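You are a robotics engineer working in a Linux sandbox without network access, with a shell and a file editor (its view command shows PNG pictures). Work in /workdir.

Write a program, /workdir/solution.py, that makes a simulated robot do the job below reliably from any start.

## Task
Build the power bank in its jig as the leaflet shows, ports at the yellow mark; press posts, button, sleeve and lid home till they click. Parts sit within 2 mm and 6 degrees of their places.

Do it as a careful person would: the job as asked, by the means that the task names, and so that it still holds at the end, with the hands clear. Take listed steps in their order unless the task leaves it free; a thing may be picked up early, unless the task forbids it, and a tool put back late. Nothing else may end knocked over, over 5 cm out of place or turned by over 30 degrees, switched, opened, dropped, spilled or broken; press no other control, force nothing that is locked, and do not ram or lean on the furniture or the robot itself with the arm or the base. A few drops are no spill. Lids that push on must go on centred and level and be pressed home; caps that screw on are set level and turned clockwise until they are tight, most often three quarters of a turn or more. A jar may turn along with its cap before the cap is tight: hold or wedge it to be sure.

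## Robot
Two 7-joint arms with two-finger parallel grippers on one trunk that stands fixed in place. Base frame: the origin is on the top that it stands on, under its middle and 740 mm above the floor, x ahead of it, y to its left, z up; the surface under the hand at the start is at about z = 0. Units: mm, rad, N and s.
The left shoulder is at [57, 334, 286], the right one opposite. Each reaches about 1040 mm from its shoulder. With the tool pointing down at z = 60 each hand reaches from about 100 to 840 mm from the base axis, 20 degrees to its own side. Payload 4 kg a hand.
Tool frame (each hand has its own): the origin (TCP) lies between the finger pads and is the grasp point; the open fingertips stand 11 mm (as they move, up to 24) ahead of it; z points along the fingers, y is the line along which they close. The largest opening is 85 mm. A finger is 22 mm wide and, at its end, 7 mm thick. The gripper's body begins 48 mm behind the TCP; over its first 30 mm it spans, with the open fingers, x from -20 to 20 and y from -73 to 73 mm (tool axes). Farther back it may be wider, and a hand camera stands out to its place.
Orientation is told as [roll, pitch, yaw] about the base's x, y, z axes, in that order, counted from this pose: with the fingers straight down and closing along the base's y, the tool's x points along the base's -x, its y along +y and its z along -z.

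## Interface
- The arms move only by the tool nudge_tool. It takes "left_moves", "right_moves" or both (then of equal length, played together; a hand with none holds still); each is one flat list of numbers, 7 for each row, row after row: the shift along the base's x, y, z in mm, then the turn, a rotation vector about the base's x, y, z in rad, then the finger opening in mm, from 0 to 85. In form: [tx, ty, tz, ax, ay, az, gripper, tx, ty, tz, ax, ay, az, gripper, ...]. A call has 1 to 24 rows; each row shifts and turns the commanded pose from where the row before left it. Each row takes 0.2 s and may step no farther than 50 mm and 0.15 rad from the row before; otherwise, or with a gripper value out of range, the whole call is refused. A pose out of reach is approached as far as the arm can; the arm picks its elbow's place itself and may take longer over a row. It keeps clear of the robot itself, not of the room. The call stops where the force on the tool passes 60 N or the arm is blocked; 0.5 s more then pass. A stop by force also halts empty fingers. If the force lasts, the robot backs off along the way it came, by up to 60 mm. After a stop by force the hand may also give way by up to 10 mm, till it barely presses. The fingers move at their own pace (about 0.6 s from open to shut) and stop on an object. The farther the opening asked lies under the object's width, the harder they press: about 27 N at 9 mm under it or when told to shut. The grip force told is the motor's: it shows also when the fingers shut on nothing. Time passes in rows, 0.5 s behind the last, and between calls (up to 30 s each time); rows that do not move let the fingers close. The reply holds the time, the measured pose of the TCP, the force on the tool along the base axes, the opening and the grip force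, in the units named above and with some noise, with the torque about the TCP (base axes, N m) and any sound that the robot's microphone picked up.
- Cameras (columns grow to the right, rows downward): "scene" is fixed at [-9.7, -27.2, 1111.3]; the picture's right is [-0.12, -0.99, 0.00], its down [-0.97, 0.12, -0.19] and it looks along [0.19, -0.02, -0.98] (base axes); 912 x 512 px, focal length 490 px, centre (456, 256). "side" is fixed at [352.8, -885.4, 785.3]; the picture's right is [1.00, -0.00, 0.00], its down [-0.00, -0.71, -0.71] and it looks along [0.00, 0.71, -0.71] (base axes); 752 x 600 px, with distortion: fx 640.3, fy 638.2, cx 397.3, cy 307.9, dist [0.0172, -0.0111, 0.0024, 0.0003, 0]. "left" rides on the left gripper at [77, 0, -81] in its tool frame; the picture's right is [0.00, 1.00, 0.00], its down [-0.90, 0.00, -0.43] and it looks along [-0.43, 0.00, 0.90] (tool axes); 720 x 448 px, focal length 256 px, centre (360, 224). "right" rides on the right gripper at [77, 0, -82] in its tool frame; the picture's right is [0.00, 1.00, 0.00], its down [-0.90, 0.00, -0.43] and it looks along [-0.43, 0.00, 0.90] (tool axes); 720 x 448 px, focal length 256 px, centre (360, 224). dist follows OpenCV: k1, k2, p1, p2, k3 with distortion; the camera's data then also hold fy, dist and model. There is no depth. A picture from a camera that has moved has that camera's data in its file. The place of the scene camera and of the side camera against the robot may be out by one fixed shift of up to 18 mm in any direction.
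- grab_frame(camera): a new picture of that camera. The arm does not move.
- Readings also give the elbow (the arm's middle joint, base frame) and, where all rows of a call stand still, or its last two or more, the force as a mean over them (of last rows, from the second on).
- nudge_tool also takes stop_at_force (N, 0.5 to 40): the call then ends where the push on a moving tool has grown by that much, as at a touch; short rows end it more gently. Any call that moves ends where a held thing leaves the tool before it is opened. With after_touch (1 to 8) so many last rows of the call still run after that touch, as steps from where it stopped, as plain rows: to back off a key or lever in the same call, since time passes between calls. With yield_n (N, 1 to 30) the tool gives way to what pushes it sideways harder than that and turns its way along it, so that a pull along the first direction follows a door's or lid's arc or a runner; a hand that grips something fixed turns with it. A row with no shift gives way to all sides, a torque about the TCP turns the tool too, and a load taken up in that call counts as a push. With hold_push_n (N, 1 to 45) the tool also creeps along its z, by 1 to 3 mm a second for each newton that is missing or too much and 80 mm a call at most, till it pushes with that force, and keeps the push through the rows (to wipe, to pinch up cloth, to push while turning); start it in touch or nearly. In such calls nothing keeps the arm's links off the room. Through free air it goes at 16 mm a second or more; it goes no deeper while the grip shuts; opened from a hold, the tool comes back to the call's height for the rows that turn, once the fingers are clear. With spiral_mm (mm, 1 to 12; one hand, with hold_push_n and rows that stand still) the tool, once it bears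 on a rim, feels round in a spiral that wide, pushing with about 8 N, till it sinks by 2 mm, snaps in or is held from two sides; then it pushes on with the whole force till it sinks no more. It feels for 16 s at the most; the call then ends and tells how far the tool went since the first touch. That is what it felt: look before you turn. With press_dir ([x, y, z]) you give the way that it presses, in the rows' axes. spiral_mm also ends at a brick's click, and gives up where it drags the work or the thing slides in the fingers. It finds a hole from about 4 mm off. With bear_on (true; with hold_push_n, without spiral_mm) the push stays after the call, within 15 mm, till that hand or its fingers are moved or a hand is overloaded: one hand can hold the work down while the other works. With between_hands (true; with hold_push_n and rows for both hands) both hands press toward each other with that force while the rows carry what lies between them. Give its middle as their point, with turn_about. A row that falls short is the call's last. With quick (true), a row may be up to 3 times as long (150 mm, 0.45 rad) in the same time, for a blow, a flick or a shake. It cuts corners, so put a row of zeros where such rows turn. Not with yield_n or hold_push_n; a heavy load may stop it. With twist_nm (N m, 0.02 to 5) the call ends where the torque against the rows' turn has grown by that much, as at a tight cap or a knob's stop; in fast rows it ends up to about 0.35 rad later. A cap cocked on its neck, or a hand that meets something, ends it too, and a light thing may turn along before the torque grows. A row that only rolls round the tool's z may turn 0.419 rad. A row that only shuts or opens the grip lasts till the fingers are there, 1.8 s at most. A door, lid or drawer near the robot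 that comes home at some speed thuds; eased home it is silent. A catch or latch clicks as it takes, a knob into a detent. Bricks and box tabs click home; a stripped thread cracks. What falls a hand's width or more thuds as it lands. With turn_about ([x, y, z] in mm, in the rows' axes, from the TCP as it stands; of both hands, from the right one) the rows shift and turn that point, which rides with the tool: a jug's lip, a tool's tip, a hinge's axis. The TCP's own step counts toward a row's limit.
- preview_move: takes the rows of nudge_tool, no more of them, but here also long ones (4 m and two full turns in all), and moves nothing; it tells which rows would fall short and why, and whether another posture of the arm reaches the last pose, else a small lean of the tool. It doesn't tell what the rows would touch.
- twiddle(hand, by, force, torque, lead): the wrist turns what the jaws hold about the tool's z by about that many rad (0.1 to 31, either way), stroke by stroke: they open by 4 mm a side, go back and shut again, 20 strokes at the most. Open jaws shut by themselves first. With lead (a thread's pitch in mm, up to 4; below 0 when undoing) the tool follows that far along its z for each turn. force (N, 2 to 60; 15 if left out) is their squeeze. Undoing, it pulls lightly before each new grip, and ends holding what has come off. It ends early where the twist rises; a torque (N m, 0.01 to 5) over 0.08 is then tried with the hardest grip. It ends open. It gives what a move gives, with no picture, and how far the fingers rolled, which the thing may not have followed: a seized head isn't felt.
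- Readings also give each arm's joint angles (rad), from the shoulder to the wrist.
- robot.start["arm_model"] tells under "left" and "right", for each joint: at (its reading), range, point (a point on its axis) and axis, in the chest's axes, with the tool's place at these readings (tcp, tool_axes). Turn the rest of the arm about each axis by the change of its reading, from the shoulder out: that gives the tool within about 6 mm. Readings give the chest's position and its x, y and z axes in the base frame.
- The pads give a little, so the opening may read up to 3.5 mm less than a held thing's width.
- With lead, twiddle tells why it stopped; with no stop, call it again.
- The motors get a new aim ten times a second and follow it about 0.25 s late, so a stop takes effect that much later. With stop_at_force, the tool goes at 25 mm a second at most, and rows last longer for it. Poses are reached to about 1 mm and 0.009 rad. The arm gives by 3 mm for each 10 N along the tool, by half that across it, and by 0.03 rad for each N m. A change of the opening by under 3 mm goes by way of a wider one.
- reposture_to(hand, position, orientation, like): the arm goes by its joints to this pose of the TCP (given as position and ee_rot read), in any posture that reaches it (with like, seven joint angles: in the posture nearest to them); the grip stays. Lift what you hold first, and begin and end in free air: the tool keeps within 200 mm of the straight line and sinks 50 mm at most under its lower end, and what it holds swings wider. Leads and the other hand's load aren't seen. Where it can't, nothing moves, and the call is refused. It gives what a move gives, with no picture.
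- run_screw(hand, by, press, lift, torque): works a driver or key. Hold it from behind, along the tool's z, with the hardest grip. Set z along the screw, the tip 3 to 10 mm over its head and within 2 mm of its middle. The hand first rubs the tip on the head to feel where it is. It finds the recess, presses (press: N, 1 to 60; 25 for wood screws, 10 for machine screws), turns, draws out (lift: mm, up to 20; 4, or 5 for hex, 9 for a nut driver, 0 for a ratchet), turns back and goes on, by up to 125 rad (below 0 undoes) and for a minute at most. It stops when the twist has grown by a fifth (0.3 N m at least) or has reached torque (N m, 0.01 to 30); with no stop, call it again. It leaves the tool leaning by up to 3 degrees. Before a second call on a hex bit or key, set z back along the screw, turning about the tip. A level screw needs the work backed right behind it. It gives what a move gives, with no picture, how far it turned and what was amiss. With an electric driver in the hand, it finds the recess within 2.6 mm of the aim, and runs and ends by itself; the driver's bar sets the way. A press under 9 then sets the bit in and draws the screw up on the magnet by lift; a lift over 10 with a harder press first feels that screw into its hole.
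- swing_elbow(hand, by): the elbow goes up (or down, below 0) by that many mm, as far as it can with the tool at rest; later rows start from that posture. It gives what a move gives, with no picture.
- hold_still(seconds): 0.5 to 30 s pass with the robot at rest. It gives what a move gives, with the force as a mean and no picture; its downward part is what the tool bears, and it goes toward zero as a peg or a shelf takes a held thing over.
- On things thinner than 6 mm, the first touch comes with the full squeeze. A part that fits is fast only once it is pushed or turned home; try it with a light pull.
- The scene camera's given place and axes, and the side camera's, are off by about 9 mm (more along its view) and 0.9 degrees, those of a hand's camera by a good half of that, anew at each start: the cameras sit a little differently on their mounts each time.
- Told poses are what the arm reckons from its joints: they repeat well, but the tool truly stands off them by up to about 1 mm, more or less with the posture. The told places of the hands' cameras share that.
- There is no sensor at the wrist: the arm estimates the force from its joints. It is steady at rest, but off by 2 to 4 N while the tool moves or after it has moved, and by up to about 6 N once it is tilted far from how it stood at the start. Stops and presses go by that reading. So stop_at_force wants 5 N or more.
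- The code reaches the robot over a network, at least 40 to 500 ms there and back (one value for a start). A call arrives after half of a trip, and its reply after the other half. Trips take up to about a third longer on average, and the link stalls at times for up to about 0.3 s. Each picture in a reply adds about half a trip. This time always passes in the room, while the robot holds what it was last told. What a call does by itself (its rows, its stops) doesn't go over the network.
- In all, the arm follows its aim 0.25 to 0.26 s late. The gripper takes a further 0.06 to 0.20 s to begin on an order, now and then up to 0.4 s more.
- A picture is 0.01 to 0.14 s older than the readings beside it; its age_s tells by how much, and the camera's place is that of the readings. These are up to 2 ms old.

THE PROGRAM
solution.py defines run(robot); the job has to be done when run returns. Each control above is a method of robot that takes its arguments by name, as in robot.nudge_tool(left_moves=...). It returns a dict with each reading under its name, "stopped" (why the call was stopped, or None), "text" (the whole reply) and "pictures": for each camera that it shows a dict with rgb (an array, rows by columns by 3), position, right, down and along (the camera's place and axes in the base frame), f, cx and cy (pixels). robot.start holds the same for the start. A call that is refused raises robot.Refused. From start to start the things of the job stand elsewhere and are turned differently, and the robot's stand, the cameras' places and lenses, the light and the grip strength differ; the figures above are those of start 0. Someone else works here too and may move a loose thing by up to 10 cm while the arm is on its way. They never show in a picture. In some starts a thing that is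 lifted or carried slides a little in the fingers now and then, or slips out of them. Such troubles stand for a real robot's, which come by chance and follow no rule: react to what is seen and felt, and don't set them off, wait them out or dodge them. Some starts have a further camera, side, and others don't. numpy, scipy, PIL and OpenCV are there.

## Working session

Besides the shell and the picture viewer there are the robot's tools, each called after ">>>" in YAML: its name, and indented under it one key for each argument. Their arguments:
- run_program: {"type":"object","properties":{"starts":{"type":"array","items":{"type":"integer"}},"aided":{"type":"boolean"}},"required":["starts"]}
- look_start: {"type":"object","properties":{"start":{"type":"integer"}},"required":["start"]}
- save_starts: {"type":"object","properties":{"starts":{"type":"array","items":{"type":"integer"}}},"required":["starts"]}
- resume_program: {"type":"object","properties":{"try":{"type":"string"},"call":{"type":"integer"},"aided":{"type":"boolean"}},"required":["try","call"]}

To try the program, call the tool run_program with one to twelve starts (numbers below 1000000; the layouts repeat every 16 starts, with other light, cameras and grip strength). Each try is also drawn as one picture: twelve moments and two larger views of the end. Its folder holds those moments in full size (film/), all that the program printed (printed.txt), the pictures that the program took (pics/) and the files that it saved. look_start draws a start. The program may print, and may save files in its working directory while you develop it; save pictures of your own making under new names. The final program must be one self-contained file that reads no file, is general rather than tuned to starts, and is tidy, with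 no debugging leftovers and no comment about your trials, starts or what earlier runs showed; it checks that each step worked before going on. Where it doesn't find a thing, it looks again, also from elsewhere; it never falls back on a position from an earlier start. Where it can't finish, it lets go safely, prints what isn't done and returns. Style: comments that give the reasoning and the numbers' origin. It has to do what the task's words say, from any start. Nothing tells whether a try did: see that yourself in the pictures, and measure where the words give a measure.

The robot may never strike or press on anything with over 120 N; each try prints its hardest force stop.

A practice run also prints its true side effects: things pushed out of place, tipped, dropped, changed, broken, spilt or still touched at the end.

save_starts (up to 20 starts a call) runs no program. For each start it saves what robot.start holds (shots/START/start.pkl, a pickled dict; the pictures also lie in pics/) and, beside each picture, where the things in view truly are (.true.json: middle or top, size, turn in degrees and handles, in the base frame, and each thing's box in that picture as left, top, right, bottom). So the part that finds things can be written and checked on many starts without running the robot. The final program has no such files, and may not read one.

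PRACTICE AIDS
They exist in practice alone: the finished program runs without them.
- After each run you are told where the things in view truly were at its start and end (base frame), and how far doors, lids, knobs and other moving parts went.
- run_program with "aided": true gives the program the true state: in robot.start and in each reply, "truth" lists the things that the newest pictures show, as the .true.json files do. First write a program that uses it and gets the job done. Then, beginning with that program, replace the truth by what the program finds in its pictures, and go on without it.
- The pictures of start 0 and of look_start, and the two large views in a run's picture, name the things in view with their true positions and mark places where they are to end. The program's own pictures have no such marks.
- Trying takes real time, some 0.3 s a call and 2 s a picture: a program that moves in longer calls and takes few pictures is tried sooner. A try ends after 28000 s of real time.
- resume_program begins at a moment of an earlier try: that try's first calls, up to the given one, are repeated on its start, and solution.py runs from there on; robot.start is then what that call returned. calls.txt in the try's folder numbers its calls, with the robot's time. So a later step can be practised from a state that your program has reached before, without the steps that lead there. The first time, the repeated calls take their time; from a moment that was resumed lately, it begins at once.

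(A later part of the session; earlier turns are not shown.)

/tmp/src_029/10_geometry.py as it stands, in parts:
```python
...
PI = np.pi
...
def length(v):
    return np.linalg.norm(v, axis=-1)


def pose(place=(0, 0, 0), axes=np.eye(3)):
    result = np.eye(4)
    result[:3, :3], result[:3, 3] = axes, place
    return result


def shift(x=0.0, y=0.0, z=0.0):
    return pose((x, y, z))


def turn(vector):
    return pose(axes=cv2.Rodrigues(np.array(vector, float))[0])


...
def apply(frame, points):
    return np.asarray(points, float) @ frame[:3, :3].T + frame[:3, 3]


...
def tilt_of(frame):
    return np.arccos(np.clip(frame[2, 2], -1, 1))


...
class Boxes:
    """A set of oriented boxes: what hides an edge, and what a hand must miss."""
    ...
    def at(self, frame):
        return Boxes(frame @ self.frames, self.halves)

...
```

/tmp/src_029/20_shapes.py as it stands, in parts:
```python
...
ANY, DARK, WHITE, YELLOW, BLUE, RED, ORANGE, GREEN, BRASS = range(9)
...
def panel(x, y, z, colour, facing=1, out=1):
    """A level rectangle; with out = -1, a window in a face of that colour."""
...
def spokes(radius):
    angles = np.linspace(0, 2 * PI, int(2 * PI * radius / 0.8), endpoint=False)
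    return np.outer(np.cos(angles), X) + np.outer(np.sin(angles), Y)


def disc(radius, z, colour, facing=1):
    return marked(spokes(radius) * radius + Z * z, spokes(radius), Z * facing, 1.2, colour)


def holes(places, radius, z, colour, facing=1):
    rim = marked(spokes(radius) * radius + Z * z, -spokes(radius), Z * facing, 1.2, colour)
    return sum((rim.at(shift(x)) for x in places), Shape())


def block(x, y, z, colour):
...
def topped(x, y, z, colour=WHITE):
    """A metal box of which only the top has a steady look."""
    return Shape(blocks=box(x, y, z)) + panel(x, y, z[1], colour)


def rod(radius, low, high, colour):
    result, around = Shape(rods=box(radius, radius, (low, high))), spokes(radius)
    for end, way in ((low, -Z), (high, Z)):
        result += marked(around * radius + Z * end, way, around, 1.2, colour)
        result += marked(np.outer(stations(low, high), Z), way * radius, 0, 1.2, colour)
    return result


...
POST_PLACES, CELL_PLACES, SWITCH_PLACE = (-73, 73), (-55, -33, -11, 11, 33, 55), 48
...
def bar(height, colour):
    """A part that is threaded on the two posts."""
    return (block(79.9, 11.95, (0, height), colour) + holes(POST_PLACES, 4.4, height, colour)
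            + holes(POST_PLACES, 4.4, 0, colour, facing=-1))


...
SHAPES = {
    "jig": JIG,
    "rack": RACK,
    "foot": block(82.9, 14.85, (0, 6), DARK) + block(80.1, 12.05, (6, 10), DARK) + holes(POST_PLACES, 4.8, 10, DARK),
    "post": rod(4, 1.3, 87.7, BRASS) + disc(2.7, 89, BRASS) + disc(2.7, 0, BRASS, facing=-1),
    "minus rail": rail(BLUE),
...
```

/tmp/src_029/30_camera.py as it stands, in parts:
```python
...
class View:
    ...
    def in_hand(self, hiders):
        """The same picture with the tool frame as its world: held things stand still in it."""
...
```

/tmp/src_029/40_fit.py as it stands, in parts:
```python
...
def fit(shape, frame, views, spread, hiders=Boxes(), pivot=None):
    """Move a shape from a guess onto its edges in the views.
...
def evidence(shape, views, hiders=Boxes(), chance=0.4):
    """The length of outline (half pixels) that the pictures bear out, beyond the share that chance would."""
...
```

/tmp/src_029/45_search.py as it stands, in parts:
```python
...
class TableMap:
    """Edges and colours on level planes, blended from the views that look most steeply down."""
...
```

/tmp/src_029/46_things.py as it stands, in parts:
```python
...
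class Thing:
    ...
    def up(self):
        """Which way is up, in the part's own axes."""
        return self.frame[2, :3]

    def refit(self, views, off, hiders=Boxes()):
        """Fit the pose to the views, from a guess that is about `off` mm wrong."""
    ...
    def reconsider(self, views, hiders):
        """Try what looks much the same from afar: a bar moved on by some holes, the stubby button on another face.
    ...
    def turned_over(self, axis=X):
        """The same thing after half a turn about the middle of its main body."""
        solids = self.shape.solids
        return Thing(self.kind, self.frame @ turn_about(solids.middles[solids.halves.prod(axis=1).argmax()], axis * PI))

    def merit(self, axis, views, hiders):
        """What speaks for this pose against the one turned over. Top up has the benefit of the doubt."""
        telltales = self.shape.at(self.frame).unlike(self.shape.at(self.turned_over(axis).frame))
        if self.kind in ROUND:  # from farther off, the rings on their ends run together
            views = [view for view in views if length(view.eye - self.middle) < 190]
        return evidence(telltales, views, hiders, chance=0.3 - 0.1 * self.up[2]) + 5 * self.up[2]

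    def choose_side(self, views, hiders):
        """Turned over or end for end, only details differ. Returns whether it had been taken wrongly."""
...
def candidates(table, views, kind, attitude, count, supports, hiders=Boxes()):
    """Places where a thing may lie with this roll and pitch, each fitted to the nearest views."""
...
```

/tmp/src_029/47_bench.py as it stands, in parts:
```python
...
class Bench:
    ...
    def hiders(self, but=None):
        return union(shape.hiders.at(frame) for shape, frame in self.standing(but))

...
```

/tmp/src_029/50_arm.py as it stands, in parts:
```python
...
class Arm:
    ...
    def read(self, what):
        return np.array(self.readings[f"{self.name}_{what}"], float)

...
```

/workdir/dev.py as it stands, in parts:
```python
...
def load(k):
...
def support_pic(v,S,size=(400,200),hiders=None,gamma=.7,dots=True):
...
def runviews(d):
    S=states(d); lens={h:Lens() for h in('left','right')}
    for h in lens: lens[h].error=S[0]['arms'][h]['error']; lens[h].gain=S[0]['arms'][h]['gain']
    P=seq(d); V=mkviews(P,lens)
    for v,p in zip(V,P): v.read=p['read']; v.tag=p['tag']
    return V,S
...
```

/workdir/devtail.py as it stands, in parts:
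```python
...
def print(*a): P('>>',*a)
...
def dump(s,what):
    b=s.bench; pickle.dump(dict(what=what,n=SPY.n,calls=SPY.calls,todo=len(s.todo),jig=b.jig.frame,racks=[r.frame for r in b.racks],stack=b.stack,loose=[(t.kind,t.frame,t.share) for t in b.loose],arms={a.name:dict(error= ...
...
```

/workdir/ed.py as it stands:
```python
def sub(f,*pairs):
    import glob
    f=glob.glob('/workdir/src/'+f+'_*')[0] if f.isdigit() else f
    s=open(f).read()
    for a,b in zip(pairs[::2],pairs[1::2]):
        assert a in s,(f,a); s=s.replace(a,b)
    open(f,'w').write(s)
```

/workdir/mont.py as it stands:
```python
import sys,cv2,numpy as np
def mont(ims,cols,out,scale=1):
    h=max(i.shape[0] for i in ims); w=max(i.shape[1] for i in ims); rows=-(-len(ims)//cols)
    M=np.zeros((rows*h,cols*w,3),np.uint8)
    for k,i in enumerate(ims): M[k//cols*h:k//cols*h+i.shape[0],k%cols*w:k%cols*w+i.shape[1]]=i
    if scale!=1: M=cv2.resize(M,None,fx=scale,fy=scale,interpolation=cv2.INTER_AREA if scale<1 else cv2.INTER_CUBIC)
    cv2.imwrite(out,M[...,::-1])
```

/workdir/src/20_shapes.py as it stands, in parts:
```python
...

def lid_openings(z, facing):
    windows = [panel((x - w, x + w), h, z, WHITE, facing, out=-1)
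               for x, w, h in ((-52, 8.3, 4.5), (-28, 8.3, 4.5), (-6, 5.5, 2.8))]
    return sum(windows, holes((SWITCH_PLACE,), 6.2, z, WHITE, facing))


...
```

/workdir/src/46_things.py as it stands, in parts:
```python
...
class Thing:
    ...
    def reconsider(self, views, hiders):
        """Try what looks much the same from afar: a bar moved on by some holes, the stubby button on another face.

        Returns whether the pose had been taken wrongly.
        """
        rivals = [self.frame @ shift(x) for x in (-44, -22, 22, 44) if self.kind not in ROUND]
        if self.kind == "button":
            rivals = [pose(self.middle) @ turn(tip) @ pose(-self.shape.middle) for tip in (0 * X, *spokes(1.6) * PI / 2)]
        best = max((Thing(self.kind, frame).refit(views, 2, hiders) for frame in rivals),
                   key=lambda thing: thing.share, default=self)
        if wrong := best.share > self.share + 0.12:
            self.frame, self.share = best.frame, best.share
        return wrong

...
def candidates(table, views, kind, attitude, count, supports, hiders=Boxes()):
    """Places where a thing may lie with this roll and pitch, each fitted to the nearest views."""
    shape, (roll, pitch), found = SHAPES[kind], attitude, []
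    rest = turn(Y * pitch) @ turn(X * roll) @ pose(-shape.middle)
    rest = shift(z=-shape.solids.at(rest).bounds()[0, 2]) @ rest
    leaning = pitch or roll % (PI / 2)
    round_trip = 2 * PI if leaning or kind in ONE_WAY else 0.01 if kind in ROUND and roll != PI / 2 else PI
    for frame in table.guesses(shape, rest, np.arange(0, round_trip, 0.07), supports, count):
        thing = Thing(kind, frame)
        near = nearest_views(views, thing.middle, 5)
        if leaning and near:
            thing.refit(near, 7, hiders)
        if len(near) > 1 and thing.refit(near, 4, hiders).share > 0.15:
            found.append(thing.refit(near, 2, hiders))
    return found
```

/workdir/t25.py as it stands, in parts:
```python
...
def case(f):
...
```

```bash
cd /workdir && python - <<'E'
from ed import sub
sub('20','ANY, DARK, WHITE, YELLOW, BLUE, RED, ORANGE, GREEN, BRASS = range(9)','ANY, STEEL, DARK, WHITE, YELLOW, BLUE, RED, ORANGE, GREEN, BRASS = range(10)',
'''    (0, 0, 0, 0.01, 9, -99, 999),
''','''    (0, 0, 0, 0.01, 9, -99, 999),
    (-0.05, 0.05, 0.03, -0.06, 0.17, -99, 999),
''',
'''    "board": (bar(1.4, GREEN) + topped((-59.3, -44.7), 3.4, (1, 12.8), ANY) + topped((-35.3, -20.7), 3.4, (1, 12.8), ANY)
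              + topped((-10.5, -1.5), 1.7, (1, 12.8), ANY) + topped((44.6, 51.4), 3.4, (1, 4.5), ANY)),
    "button": rod(5, 0, 9.5, ORANGE) + disc(5.2, 9.2, ORANGE) + disc(4.3, 10, ORANGE) + disc(5, 0, ORANGE, facing=-1),
''','''    "board": sum((topped((x - w, x + w), h, (1, top), STEEL) for x, w, h, top in (
        (-52, 7.3, 3.4, 12.8), (-28, 7.3, 3.4, 12.8), (-6, 4.5, 1.7, 12.8), (SWITCH_PLACE, 3.4, 3.4, 4.5))), bar(1.4, GREEN)),
    "button": (rod(5, 0, 9.5, ORANGE) + disc(5.2, 9.2, ORANGE) + disc(4.3, 10, ORANGE)
               + disc(5, 0, ORANGE, facing=-1) + holes((0,), 1.75, 0, ORANGE, facing=-1)),
''')
E
cat > t26.py <<'E'
from dev import *
import re
# the button's close looks: which side is up?
for f in sorted(glob.glob('runs/0[12]*/log.txt')):
    d=f.split('/')[1]; txt=open(f).read()
    if '== button' not in txt or not os.path.exists(f'runs/{d}/state.seq'): continue
    part=txt.split('== button')[1].split('\n== ')[0]; ms=list(re.finditer(r'aim #(\d+).*\n  aim #\d+.*truth (-?\d+) (-?\d+) z(-?\d+)-(-?\d+) y\S+ t(\d+)',part))
    if not ms: continue
    V,S=runviews(d)
    for m in ms:
        n,x,y,z0,z1,t=map(int,m.groups()); vs=V[n:n+2]; pickle.dump((vs,(x,y,z0+22),t),open(f'/tmp/but_{d}_{n}.pkl','wb'))
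E
cat > t27.py <<'E'
from dev import *
import dev
sys.modules['__main__'].View=View
for f in sorted(glob.glob('/tmp/but_*')):
    vs,p,t=pickle.load(open(f,'rb')); th=Thing('button',pose(p)).refit(vs,2).refit(vs,2); q=th.share; r=th.reconsider(vs,Boxes()); o=th.turned_over().refit(vs,1.5)
    m=(th.merit(X,vs,Boxes()),o.merit(X,vs,Boxes())); th.choose_side(vs,Boxes())
    print(f[9:-4],t,'q%.2f'%q,r,'%.2f'%o.share,np.array(m).astype(int),'-> %d'%np.degrees(tilt_of(th.frame)),'BAD'*bool(abs(np.degrees(tilt_of(th.frame))-t)>30))
E
(python t25.py board > /tmp/o1 & (python t26.py; python t27.py) > /tmp/o2 2>&1; wait; cat /tmp/o1 /tmp/o2)
```

```text
025_start65_219 board [469 -34  14] t0 d1 t0 q0.70  3s
025_start74_203 board [ 378 -145   21] t44 d1 t43 q0.58  44s
025_start79_253 board [ 399 -232   18] t4 d1 t4 q0.60  2s
025_start79_260 board [ 453 -178   14] t0 d1 t0 q0.64  2s
029_start80_214 board [ 391 -106   14] t130 d1 t128 q0.45  39s
029_start80_221 board [ 386 -106   14] t130 d11 t51 q0.48 BAD 40s
029_start80_228 board [ 383 -106   14] t130 d1 t128 q0.49  42s
029_start80_235 board [ 383 -106   14] t130 d11 t51 q0.44 BAD 39s
029_start80_242 board [ 381 -105   14] t130 d12 t48 q0.44 BAD 38s
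029_start82_218 board [177 -79   6] t0 d1 t2 q0.55  2s
029_start89_182 board [295  -7  14] t0 d2 t0 q0.54  2s
017_start11_154 0 q0.75 False 0.65 [ 56 -18] -> 0 
017_start34_159 0 q0.73 False 0.68 [ 32 -19] -> 0 
017_start37_157 0 q0.69 False 0.60 [ 45 -18] -> 0 
017_start40_161 0 q0.77 False 0.71 [ 55 -12] -> 0 
017_start40_163 0 q0.75 False 0.71 [ 47 -10] -> 0 
017_start40_166 0 q0.75 False 0.64 [ 51 -16] -> 0 
017_start40_168 0 q0.75 False 0.67 [ 47 -14] -> 0 
018_start49_168 0 q0.74 False 0.67 [ 22 -18] -> 0 
018_start50_147 0 q0.80 False 0.73 [ 45 -15] -> 0 
018_start51_138 0 q0.74 False 0.68 [ 31 -19] -> 0 
018_start55_144 0 q0.66 False 0.66 [ 24 -13] -> 0 
018_start63_150 0 q0.75 False 0.66 [ 49 -18] -> 0 
020_start58_211 0 q0.82 False 0.79 [ 34 -17] -> 0 
020_start60_164 0 q0.79 False 0.73 [ 32 -19] -> 0 
025_start65_233 0 q0.78 False 0.70 [ 44 -18] -> 0 
025_start65_241 0 q0.78 False 0.71 [ 46 -18] -> 0 
025_start74_217 0 q0.84 False 0.78 [ 48 -18] -> 0 
025_start74_230 90 q0.55 True 0.80 [1 0] -> 74 
025_start74_242 90 q0.47 True 0.61 [0 0] -> 85 
025_start74_245 90 q0.60 True 0.76 [19 13] -> 90 
025_start74_254 90 q0.58 True 0.84 [ 1 -1] -> 75 
025_start74_261 90 q0.48 True 0.86 [-1  1] -> 109 
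025_start79_274 0 q0.70 False 0.65 [ 37 -18] -> 0 
025_start79_282 0 q0.77 False 0.68 [ 45 -19] -> 0 
029_start82_232 0 q0.78 False 0.71 [ 45 -18] -> 0 
029_start82_240 0 q0.80 False 0.74 [ 40 -19] -> 0 
029_start85_246 0 q0.67 False 0.56 [ 64 -18] -> 0 
029_start85_261 180 q0.71 False 0.84 [12 14] -> 0 BAD
029_start85_317 180 q0.66 False 0.78 [2 7] -> 0 BAD
029_start89_196 0 q0.79 False 0.71 [ 47 -18] -> 0 
029_start89_204 0 q0.72 False 0.69 [  7 -19] -> 0 
```

```bash
cd /workdir && cat > t28.py <<'E'
from t25 import *
V,B,st,T,PL=case('/tmp/cases/029_start80_228.pkl'); place=np.mean([v.eye for v in V],0); M=TableMap(V,place[:2]-230,place[:2]+230); H=B.hiders(); ims=[]
for att in ((2.26,0),(.8,0)):
    C=candidates(M,V,'board',att,5,(8,),H); t=max(C,key=lambda t:t.share); print(att,t.middle,t.up,t.share,evidence(t.shape.at(t.frame),V,H))
    ims+=[support_pic(v,t.shape.at(t.frame),(700,180),H) for v in V]
mont([ims[i//2+5*(i%2)] for i in range(10)],2,'/tmp/a.png')
for n in (214,221,235,242):
  V,B,st,T,PL=case(f'/tmp/cases/029_start80_{n}.pkl'); place=np.mean([v.eye for v in V],0); M=TableMap(V,place[:2]-230,place[:2]+230); H=B.hiders()
  for att in ((2.26,0),(.8,0)):
    C=candidates(M,V,'board',att,5,(8,),H); t=max(C,key=lambda t:t.share); print(n,att,t.middle,t.up,t.share,evidence(t.shape.at(t.frame),V,H))
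E
python t28.py
```

```text
(2.26, 0) [ 383.64 -104.98   14.16] [-0.    0.78 -0.62] 0.4871418907355974 389.4253997203691
(0.8, 0) [ 374.72 -104.64   21.27] [0.   0.78 0.62] 0.4445990483349787 209.77400988686347
214 (2.26, 0) [ 391.46 -104.96   13.83] [-0.    0.78 -0.63] 0.45007773185627337 103.64153034009709
214 (0.8, 0) [ 382.62 -104.4    20.89] [0.   0.78 0.63] 0.4013608353439771 -111.35080422238042
221 (2.26, 0) [ 386.52 -104.99   14.13] [ 0.    0.78 -0.62] 0.481597363921856 382.96847785291516
221 (0.8, 0) [ 377.62 -104.34   21.23] [-0.    0.78  0.62] 0.4433968884122341 238.06192897388956
235 (2.26, 0) [ 383.16 -105.07   13.98] [-0.    0.78 -0.62] 0.4801560488484768 421.6139177312571
235 (0.8, 0) [ 374.24 -104.79   21.07] [0.   0.78 0.62] 0.4362475627240468 250.18312042142622
242 (2.26, 0) [ 366.83 -104.8     1.49] [-0.01  0.94 -0.34] 0.3808886580202703 167.04924452604416
242 (0.8, 0) [ 371.6  -104.9    21.62] [-0.    0.74  0.67] 0.4377106320036256 268.7123437005149
```

View /tmp/a.png

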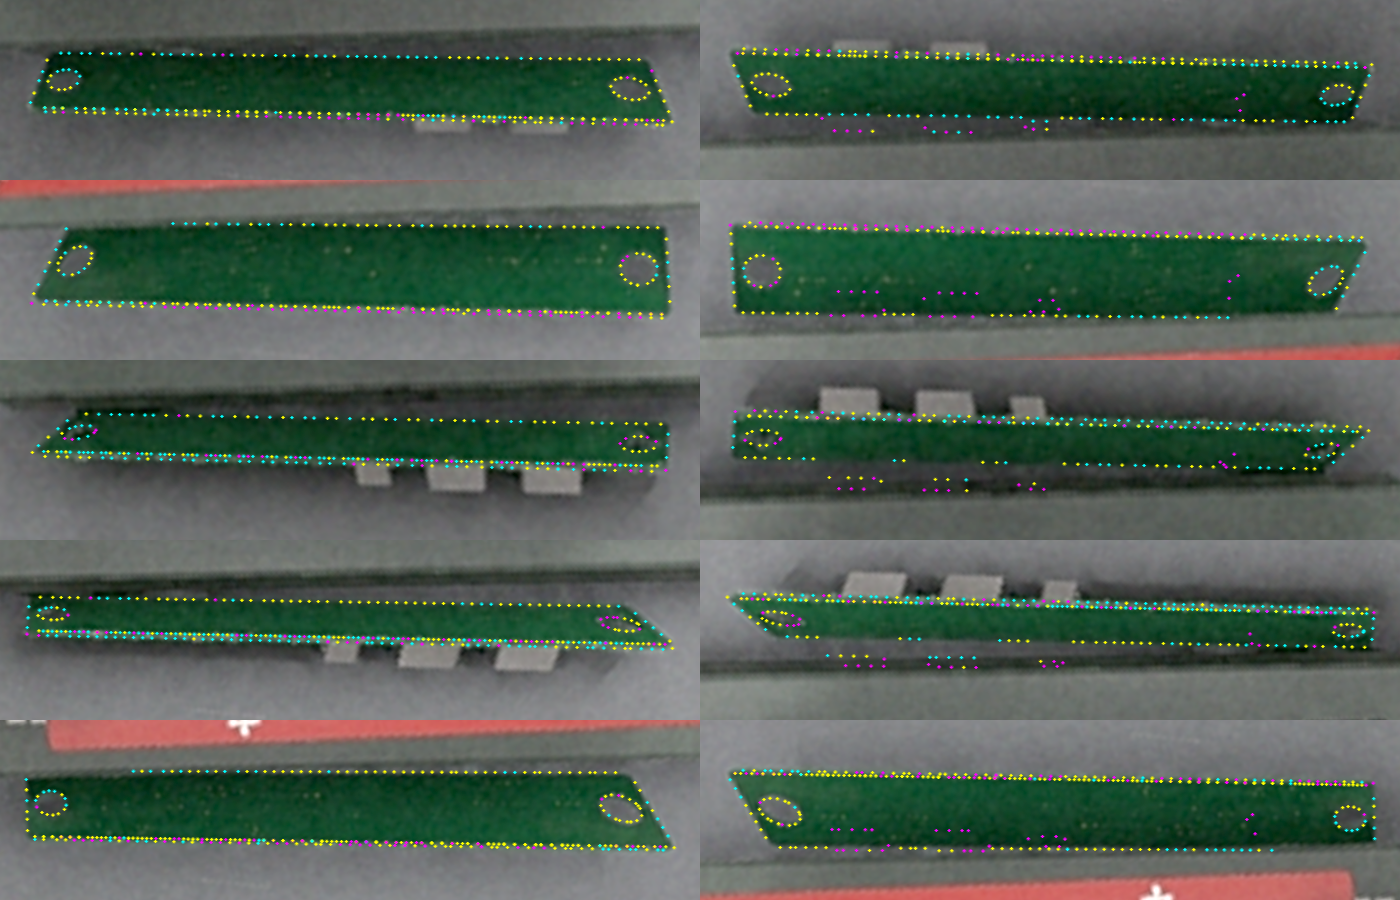

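```bash
cd /workdir && cat > t29.py <<'E'
from dev import *
import re
# cache the board's close looks and grip pictures
for f in sorted(glob.glob('runs/0[12]*/log.txt')):
    d=f.split('/')[1]; txt=open(f).read()
    if '== board' not in txt or not os.path.exists(f'runs/{d}/state.seq') or int(d[:3])<17: continue
    part=txt.split('== board')[1].split('\n== ')[0]; ms=list(re.finditer(r'aim #(\d+).*\n  aim #\d+.*truth (-?\d+) (-?\d+) z(-?\d+)-(-?\d+) y(\S+) t(\d+)',part))
    if not ms: continue
    V,S=runviews(d)
    for m in ms:
        n,x,y,z0,z1,yaw,t=map(int,m.groups()); pickle.dump((V[n:n+2],(x,y,z0+22),yaw,t),open(f'/tmp/brd_{d}_{n}.pkl','wb'))
    G=[(V[s['n']-1],a['grip']) for s in S for a in s['arms'].values() if s['what']=='grip' and a['held']=='board']
    pickle.dump(G,open(f'/tmp/brg_{d}.pkl','wb'))
E
python t29.py
cat > t30.py <<'E'
from dev import *
for f in sorted(glob.glob('/tmp/brd_*')):
    vs,p,yaw,t=pickle.load(open(f,'rb'))
    if t>10: continue
    th=Thing('board',pose(p)@turn(Z*np.radians(yaw))).refit(vs,2).refit(vs,2); o=th.turned_over(Z).refit(vs,1.5); u=th.turned_over(X).refit(vs,1.5)
    print(f[9:-4],'q%.2f'%th.share,np.array([th.merit(Z,vs,Boxes()),o.merit(Z,vs,Boxes()),th.merit(X,vs,Boxes()),u.merit(X,vs,Boxes())]).astype(int),th.middle-p,th.up[:2]*1000//1,end=' | ')
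    G=pickle.load(open(f.replace('brd','brg').rsplit('_',1)[0]+'.pkl','rb')); R=[]
    for v,g in G[:4]:
        f2,q=fit(SHAPES['board'],g,[v.in_hand(Boxes())],(2,1,1.5,.008,.04,.012),pivot=shift(z=16)); R.append(np.r_[q,length(apply(f2,[X*73,-X*73])-apply(g,[X*73,-X*73])).max()])
    print(np.mean(R,0) if R else '')
E
python t30.py > /tmp/o1; python - <<'E'
from ed import sub
sub('20','"board": sum((topped(','"board": sum((block(','def topped(x, y, z, colour=WHITE):','def topped(x, y, z):','panel(x, y, z[1], colour)','panel(x, y, z[1], WHITE)')
E
python t25.py board > /tmp/o3 & python t30.py > /tmp/o2; wait; paste -d'\n' /tmp/o1 /tmp/o2; cat /tmp/o3
```

```text
017_start11_145 q0.65 [209  -2 209  -4] [0.34 0.62 5.68] [-6. 51.] | [0.66 0.97]
017_start11_145 q0.62 [203  -3 202  -4] [0.35 0.61 5.77] [-7. 48.] | [0.6  0.96]
017_start34_149 q0.54 [186  20 186  -4] [ 1.46  0.52 10.01] [-42. 139.] | [0.52 0.36]
017_start34_149 q0.52 [188  24 183  -4] [ 1.48  0.53 10.01] [-42. 136.] | [0.5  0.39]
017_start40_152 q0.67 [163 -37 163  -4] [ 0.58 -0.34  5.89] [  0. -31.] | [0.59 0.38]
017_start40_152 q0.61 [240 -93 234  -4] [ 0.59 -0.35  5.91] [ -1. -34.] | [0.52 0.24]
018_start49_159 q0.76 [197  -6 197  -4] [ 0.61 -0.26  6.63] [ -2. -41.] | [0.63 0.52]
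018_start49_159 q0.69 [193  37 190  -4] [0.61 0.27 6.82] [-3. 45.] | [0.6  0.45]
018_start50_138 q0.56 [205  22 205  -4] [-0.14 -0.11 11.25] [-27. 127.] | [0.59 0.47]
018_start50_138 q0.55 [207  24 207  -4] [-0.13  0.01 11.41] [-24. 124.] | [0.57 0.35]
018_start51_129 q0.62 [178   2 178  -4] [-0.66  0.34  5.86] [ 2. 60.] | [0.51 0.84]
018_start51_129 q0.59 [176   0 182  -4] [-0.66  0.33  5.89] [ 2. 60.] | [0.51 0.38]
018_start55_135 q0.64 [137 -44 137  -4] [-0.56  0.35 11.52] [ 45. 131.] | [0.67 0.27]
018_start55_135 q0.57 [203 -99 205 -32] [-0.57  0.37 11.53] [ 45. 132.] | [0.63 0.34]
018_start63_141 q0.40 [168   3 168  -4] [-0.43 -0.16  8.1 ] [-19.   1.] | [0.57 0.48]
018_start63_141 q0.39 [153   3 149  -4] [-0.45 -0.18  8.2 ] [-19.   0.] | [0.53 0.51]
020_start58_202 q0.68 [196  15 196  -4] [ 0.34 -0.05  5.92] [  5. -37.] | [0.64 0.91]
020_start58_202 q0.64 [184  42 182  -4] [ 0.24 -0.04  5.78] [  6. -38.] | [0.63 0.8 ]
020_start60_148 q0.48 [188  28 188  -4] [-0.53 -0.13 10.64] [44. 28.] | [0.65 0.44]
020_start60_148 q0.48 [194  48 193  -4] [-0.55 -0.11 10.71] [44. 25.] | [0.61 0.8 ]
025_start65_216 q0.78 [180  -1 180  -4] [ 0.5  -0.5   5.83] [  4. -33.] | [0.63 0.71]
025_start65_216 q0.72 [161  29 158  -4] [ 0.49 -0.49  5.79] [  4. -32.] | [0.59 0.72]
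025_start65_224 q0.59 [163  14 163  -4] [ 0.51 -0.15  6.92] [ -4. -32.] | [0.63 0.71]
025_start65_224 q0.57 [172  23 171  -4] [0.07 0.05 7.47] [-8. 47.] | [0.59 0.72]
025_start74_200 q0.65 [205  18 205  -4] [-0.6   0.17  6.12] [ -1. -39.] | [0.69 0.7 ]
025_start74_200 q0.62 [204  53 202  -4] [-0.58  0.16  6.34] [ -3. -39.] | [0.62 0.23]
025_start79_250 q0.59 [200  19 200  -4] [-0.33 -1.12  9.87] [-45. -15.] | [0.62 0.53]
025_start79_250 q0.56 [195  16 192  -4] [-0.32 -1.12 10.01] [-46. -16.] | [0.59 0.52]
025_start79_265 q0.59 [182  18 182  -4] [-0.38 -1.1   6.51] [ 10. -40.] | [0.62 0.53]
025_start79_265 q0.56 [171  14 169  -4] [-0.42 -1.11  6.55] [ 11. -42.] | [0.59 0.52]
029_start80_211 q0.54 [181   9 181  -4] [0.82 1.2  5.92] [-2. 25.] | [0.64 0.08]
029_start80_211 q0.51 [147  23 147  -4] [0.41 0.82 6.48] [ -4. -38.] | [0.62 0.25]
029_start82_215 q0.53 [194  14 194  -4] [ 0.03  0.21 10.42] [-24. 117.] | [0.57 0.38]
029_start82_215 q0.51 [185  13 189  -4] [ 0.04  0.27 10.42] [-21. 116.] | [0.54 0.44]
029_start82_223 q0.52 [156  27 156  -4] [-0.65 -0.5   6.34] [-5. 42.] | [0.57 0.38]
029_start82_223 q0.50 [144 -12 143  -4] [-0.66 -0.47  6.38] [-4. 43.] | [0.54 0.44]
029_start85_237 q0.59 [171  31 171  -4] [0.07 0.42 6.05] [  2. -34.] | [0.57 0.29]
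029_start85_237 q0.58 [175  33 169  -4] [0.05 0.46 6.17] [  3. -33.] | [0.54 0.32]
029_start89_179 q0.59 [175  -4 175  -4] [ 1.27  0.1  11.8 ] [-60.  31.] | [0.62 0.61]
029_start89_179 q0.54 [162   4 157  -4] [ 1.25  0.1  11.95] [-60.  31.] | [0.59 0.64]
029_start89_187 q0.65 [179 -11 179  -4] [0.4  2.65 5.45] [ 4. 55.] | [0.62 0.61]
029_start89_187 q0.60 [165  -9 158  -4] [0.4  2.64 5.46] [ 3. 54.] | [0.59 0.64]
025_start65_219 board [469 -34  14] t0 d2 t0 q0.65  5s
025_start74_203 board [ 378 -145   21] t44 NONE 42s
025_start79_253 board [ 399 -232   18] t4 d1 t4 q0.58  10s
025_start79_260 board [ 453 -178   14] t0 d1 t0 q0.61  2s
029_start80_214 board [ 391 -106   14] t130 NONE 41s
029_start80_221 board [ 386 -106   14] t130 NONE 46s
029_start80_228 board [ 383 -106   14] t130 NONE 44s
029_start80_235 board [ 383 -106   14] t130 NONE 44s
029_start80_242 board [ 381 -105   14] t130 NONE 46s
029_start82_218 board [177 -79   6] t0 d1 t2 q0.54  2s
029_start89_182 board [295  -7  14] t0 d2 t0 q0.52  38s
```

```bash
cd /workdir && cat > t28.py <<'E'
from t25 import *
V,B,st,T,PL=case('/tmp/cases/029_start80_228.pkl'); place=np.mean([v.eye for v in V],0); M=TableMap(V,place[:2]-230,place[:2]+230); H=B.hiders(); ims=[]
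C=candidates(M,V,'board',(2.26,0),5,(8,),H); t=max(C,key=lambda t:t.share)
for u in (t,t.turned_over(Z).refit(V,2,H)):
    print(u.middle,u.up,u.share,evidence(u.shape.at(u.frame),V,H))
    ims+=[support_pic(v,u.shape.at(u.frame),(700,180),H) for v in V]
mont([ims[i//2+5*(i%2)] for i in range(10)],2,'/tmp/a.png')
E
python t28.py
```

```text
[ 383.64 -104.97   14.17] [-0.    0.78 -0.62] 0.4291785358439008 312.16697819504276
[ 383.61 -104.98   14.17] [ 0.   -0.78 -0.62] 0.5069534022245302 503.1015630492844
```

View /tmp/a.png

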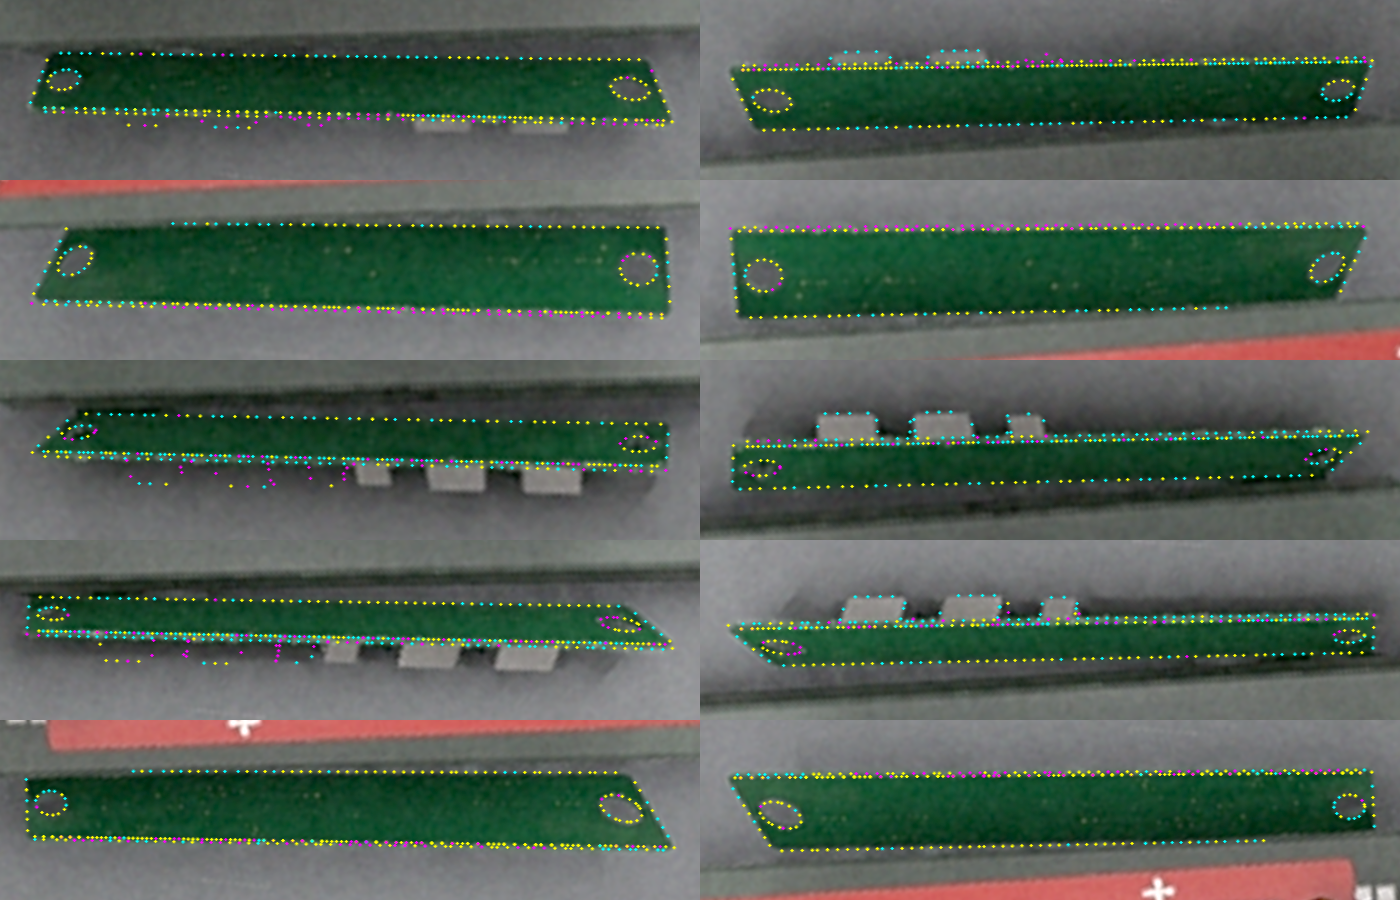

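```bash
cd /workdir && python - <<'E'
from ed import sub
sub('20','''    "board": sum((block((x - w, x + w), h, (1, top), STEEL) for x, w, h, top in (
        (-52, 7.3, 3.4, 12.8), (-28, 7.3, 3.4, 12.8), (-6, 4.5, 1.7, 12.8), (SWITCH_PLACE, 3.4, 3.4, 4.5))), bar(1.4, GREEN)),
''','''    "board": (bar(1.4, GREEN) + socket((-59.3, -44.7), 3.4) + socket((-35.3, -20.7), 3.4) + socket((-10.5, -1.5), 1.7)
              + topped((44.6, 51.4), 3.4, (1, 4.5), STEEL)),
''','def topped(x, y, z):','def topped(x, y, z, colour=WHITE):','panel(x, y, z[1], WHITE)','panel(x, y, z[1], colour)',
'''def lid_openings''','''def socket(x, half_width):
    """Of a board that has rolled over, only the sockets' flanks tell which end is which."""
    flanks = (panel(x, (1, 12.8), side * half_width, STEEL, facing=side).at(turn(X * PI / 2)) for side in (-1, 1))
    return sum(flanks, topped(x, half_width, (1, 12.8), STEEL))


def lid_openings''')
sub('46','''        if len(near) > 1 and thing.refit(near, 4, hiders).share > 0.15:
            found.append(thing.refit(near, 2, hiders))
''','''        if len(near) > 1 and thing.refit(near, 4, hiders).share > 0.15:
            found.append(thing.refit(near, 2, hiders))
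            if kind == "board" and thing.share > 0.3:  # its plate fits all four ways round
                found += [thing.turned_over(axis).refit(near, 2, hiders) for axis in (X, Y, Z)]
''',
'''for tip in (0 * X, *spokes(1.6) * PI / 2)]''','''for tip in (0 * X, PI * X, *spokes(1.6) * PI / 2)]''')
E
cat > t27.py <<'E'
from dev import *
for f in sorted(glob.glob('/tmp/but_*')):
    vs,p,t=pickle.load(open(f,'rb')); th=Thing('button',pose(p)).refit(vs,2).refit(vs,2)
    R=[Thing('button',pose(th.middle)@turn(tip)@pose(-th.shape.middle)).refit(vs,2).share-th.share for tip in (0 * X, PI * X, *spokes(1.6) * PI / 2)]
    print(f[9:-4],t,'q%.2f'%th.share,np.array(R[:2]),'%.2f'%max(R[2:]),evidence(holes((0,),1.75,10,ORANGE).at(th.frame),vs[1:],chance=0))
E
python t25.py board > /tmp/o3 & python t30.py > /tmp/o2; python t27.py; wait; cut -d' ' -f1,2 /tmp/o1 | paste -d' ' - /tmp/o2 | cut -d' ' -f1,2,4-; cat /tmp/o3
```

```text
017_start11_154 0 q0.75 [ 0.   -0.09] -0.22 1.698254059146072
017_start34_159 0 q0.73 [ 0.   -0.05] -0.18 1.1419404265163475
017_start37_157 0 q0.69 [ 0.   -0.08] -0.14 1.9276940591643694
017_start40_161 0 q0.77 [-0.   -0.06] -0.16 0.14388829555450441
017_start40_163 0 q0.75 [ 0.01 -0.05] -0.18 0.5320475706519829
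017_start40_166 0 q0.75 [-0.   -0.11] -0.12 1.1908285224732085
017_start40_168 0 q0.75 [ 0.   -0.07] -0.18 2.576271888141287
018_start49_168 0 q0.74 [-0.   -0.06] -0.18 2.2438125823923825
018_start50_147 0 q0.80 [-0.   -0.07] -0.24 5.244393387939947
018_start51_138 0 q0.74 [ 0.   -0.06] -0.16 1.7181699476336552
018_start55_144 0 q0.66 [ 0.   -0.01] -0.11 1.6947822146374887
018_start63_150 0 q0.75 [-0.   -0.09] -0.09 1.1474736766425047
020_start58_211 0 q0.82 [-0.   -0.04] -0.21 0.8867496698982049
020_start60_164 0 q0.79 [-0.   -0.06] -0.09 1.2122625291117146
025_start65_233 0 q0.78 [ 0.   -0.07] -0.24 2.148042781772183
025_start65_241 0 q0.78 [-0.   -0.07] -0.25 0.9957252083786378
025_start74_217 0 q0.84 [ 0.   -0.05] -0.24 0.4545759367236277
025_start74_230 90 q0.55 [-0.01 -0.06] 0.32 1.9727762849305233
025_start74_242 90 q0.47 [ 0.   -0.04] 0.27 1.90568659603445
025_start74_245 90 q0.60 [-0.01 -0.03] 0.26 5.132128751902577
025_start74_254 90 q0.58 [ 0.01 -0.01] 0.27 7.711310578384247
025_start74_261 90 q0.48 [ 0.   -0.03] 0.35 2.7011608042518
025_start79_274 0 q0.70 [ 0.   -0.06] -0.10 1.6194121043773508
025_start79_282 0 q0.77 [ 0.   -0.09] -0.13 1.9781389476873126
029_start82_232 0 q0.78 [ 0.01 -0.07] -0.23 1.9042892777760945
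029_start82_240 0 q0.80 [ 0.   -0.06] -0.23 0.5720340000868933
029_start85_246 0 q0.67 [-0.   -0.11] -0.12 1.4393688308093817
029_start85_261 180 q0.71 [-0.    0.13] -0.12 29.559381355693706
029_start85_317 180 q0.66 [-0.    0.12] -0.10 25.537276583742788
029_start89_196 0 q0.79 [ 0.   -0.08] -0.17 1.5112018142371926
029_start89_204 0 q0.72 [-0.   -0.02] -0.16 0.647454410488227
017_start11_145 q0.65 q0.65 [210  -1 210  -4] [0.34 0.63 5.7 ] [-5. 50.] | [0.66 0.97]
017_start34_149 q0.54 q0.54 [186  21 186  -4] [ 1.45  0.53 10.03] [-42. 139.] | [0.52 0.36]
017_start40_152 q0.67 q0.64 [240 -76 240  -4] [ 0.59 -0.34  5.91] [ -1. -34.] | [0.55 0.26]
018_start49_159 q0.76 q0.76 [197  -5 197  -4] [ 0.61 -0.26  6.63] [ -3. -40.] | [0.63 0.52]
018_start50_138 q0.56 q0.56 [205  25 205  -4] [-0.14 -0.11 11.23] [-27. 125.] | [0.59 0.47]
018_start51_129 q0.62 q0.62 [178   4 178  -4] [-0.66  0.35  5.87] [ 2. 60.] | [0.51 0.84]
018_start55_135 q0.64 q0.59 [194 -81 194 -32] [-0.57  0.35 11.52] [ 45. 132.] | [0.67 0.36]
018_start63_141 q0.40 q0.41 [167   2 167  -4] [-0.44 -0.17  8.12] [-18.   0.] | [0.57 0.48]
020_start58_202 q0.68 q0.67 [197  15 197  -4] [ 0.31 -0.05  5.86] [  5. -39.] | [0.64 0.91]
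020_start60_148 q0.48 q0.48 [186  27 186  -4] [-0.52 -0.12 10.66] [44. 24.] | [0.65 0.44]
025_start65_216 q0.78 q0.77 [180   0 180  -4] [ 0.5  -0.5   5.83] [  4. -33.] | [0.63 0.71]
025_start65_224 q0.59 q0.59 [172   9 172  -4] [0.08 0.04 7.42] [-7. 44.] | [0.63 0.71]
025_start74_200 q0.65 q0.64 [205  16 205  -4] [-0.58  0.17  6.15] [ -2. -38.] | [0.65 0.24]
025_start79_250 q0.59 q0.59 [202  20 202  -4] [-0.33 -1.12  9.79] [-44. -12.] | [0.62 0.53]
025_start79_265 q0.59 q0.58 [181  21 181  -4] [-0.42 -1.09  6.53] [ 12. -44.] | [0.62 0.53]
029_start80_211 q0.54 q0.53 [151   9 151  -4] [0.66 1.14 6.03] [-2.  3.] | [0.64 0.08]
029_start82_215 q0.53 q0.53 [194  14 194  -4] [ 0.03  0.19 10.41] [-24. 117.] | [0.57 0.38]
029_start82_223 q0.52 q0.52 [151   7 151  -4] [-0.69 -0.54  6.27] [-6. 42.] | [0.57 0.38]
029_start85_237 q0.59 q0.59 [171  33 171  -4] [0.1  0.43 6.13] [  2. -41.] | [0.57 0.29]
029_start89_179 q0.59 q0.58 [176  -5 176  -4] [ 1.26  0.12 11.78] [-59.  32.] | [0.62 0.61]
029_start89_187 q0.65 q0.65 [177 -10 177  -4] [0.39 2.62 5.43] [ 3. 55.] | [0.62 0.61]
025_start65_219 board [469 -34  14] t0 d1 t0 q0.68  4s
025_start74_203 board [ 378 -145   21] t44 d1 t43 q0.57  17s
025_start79_253 board [ 399 -232   18] t4 d1 t4 q0.59  2s
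025_start79_260 board [ 453 -178   14] t0 d1 t0 q0.63  2s
029_start80_214 board [ 391 -106   14] t130 d1 t128 q0.46  39s
029_start80_221 board [ 386 -106   14] t130 d1 t128 q0.50  38s
029_start80_228 board [ 383 -106   14] t130 d1 t128 q0.51  40s
029_start80_235 board [ 383 -106   14] t130 d1 t128 q0.51  37s
029_start80_242 board [ 381 -105   14] t130 d1 t131 q0.50  38s
029_start82_218 board [177 -79   6] t0 d1 t2 q0.54  2s
029_start89_182 board [295  -7  14] t0 d2 t0 q0.53  2s
```

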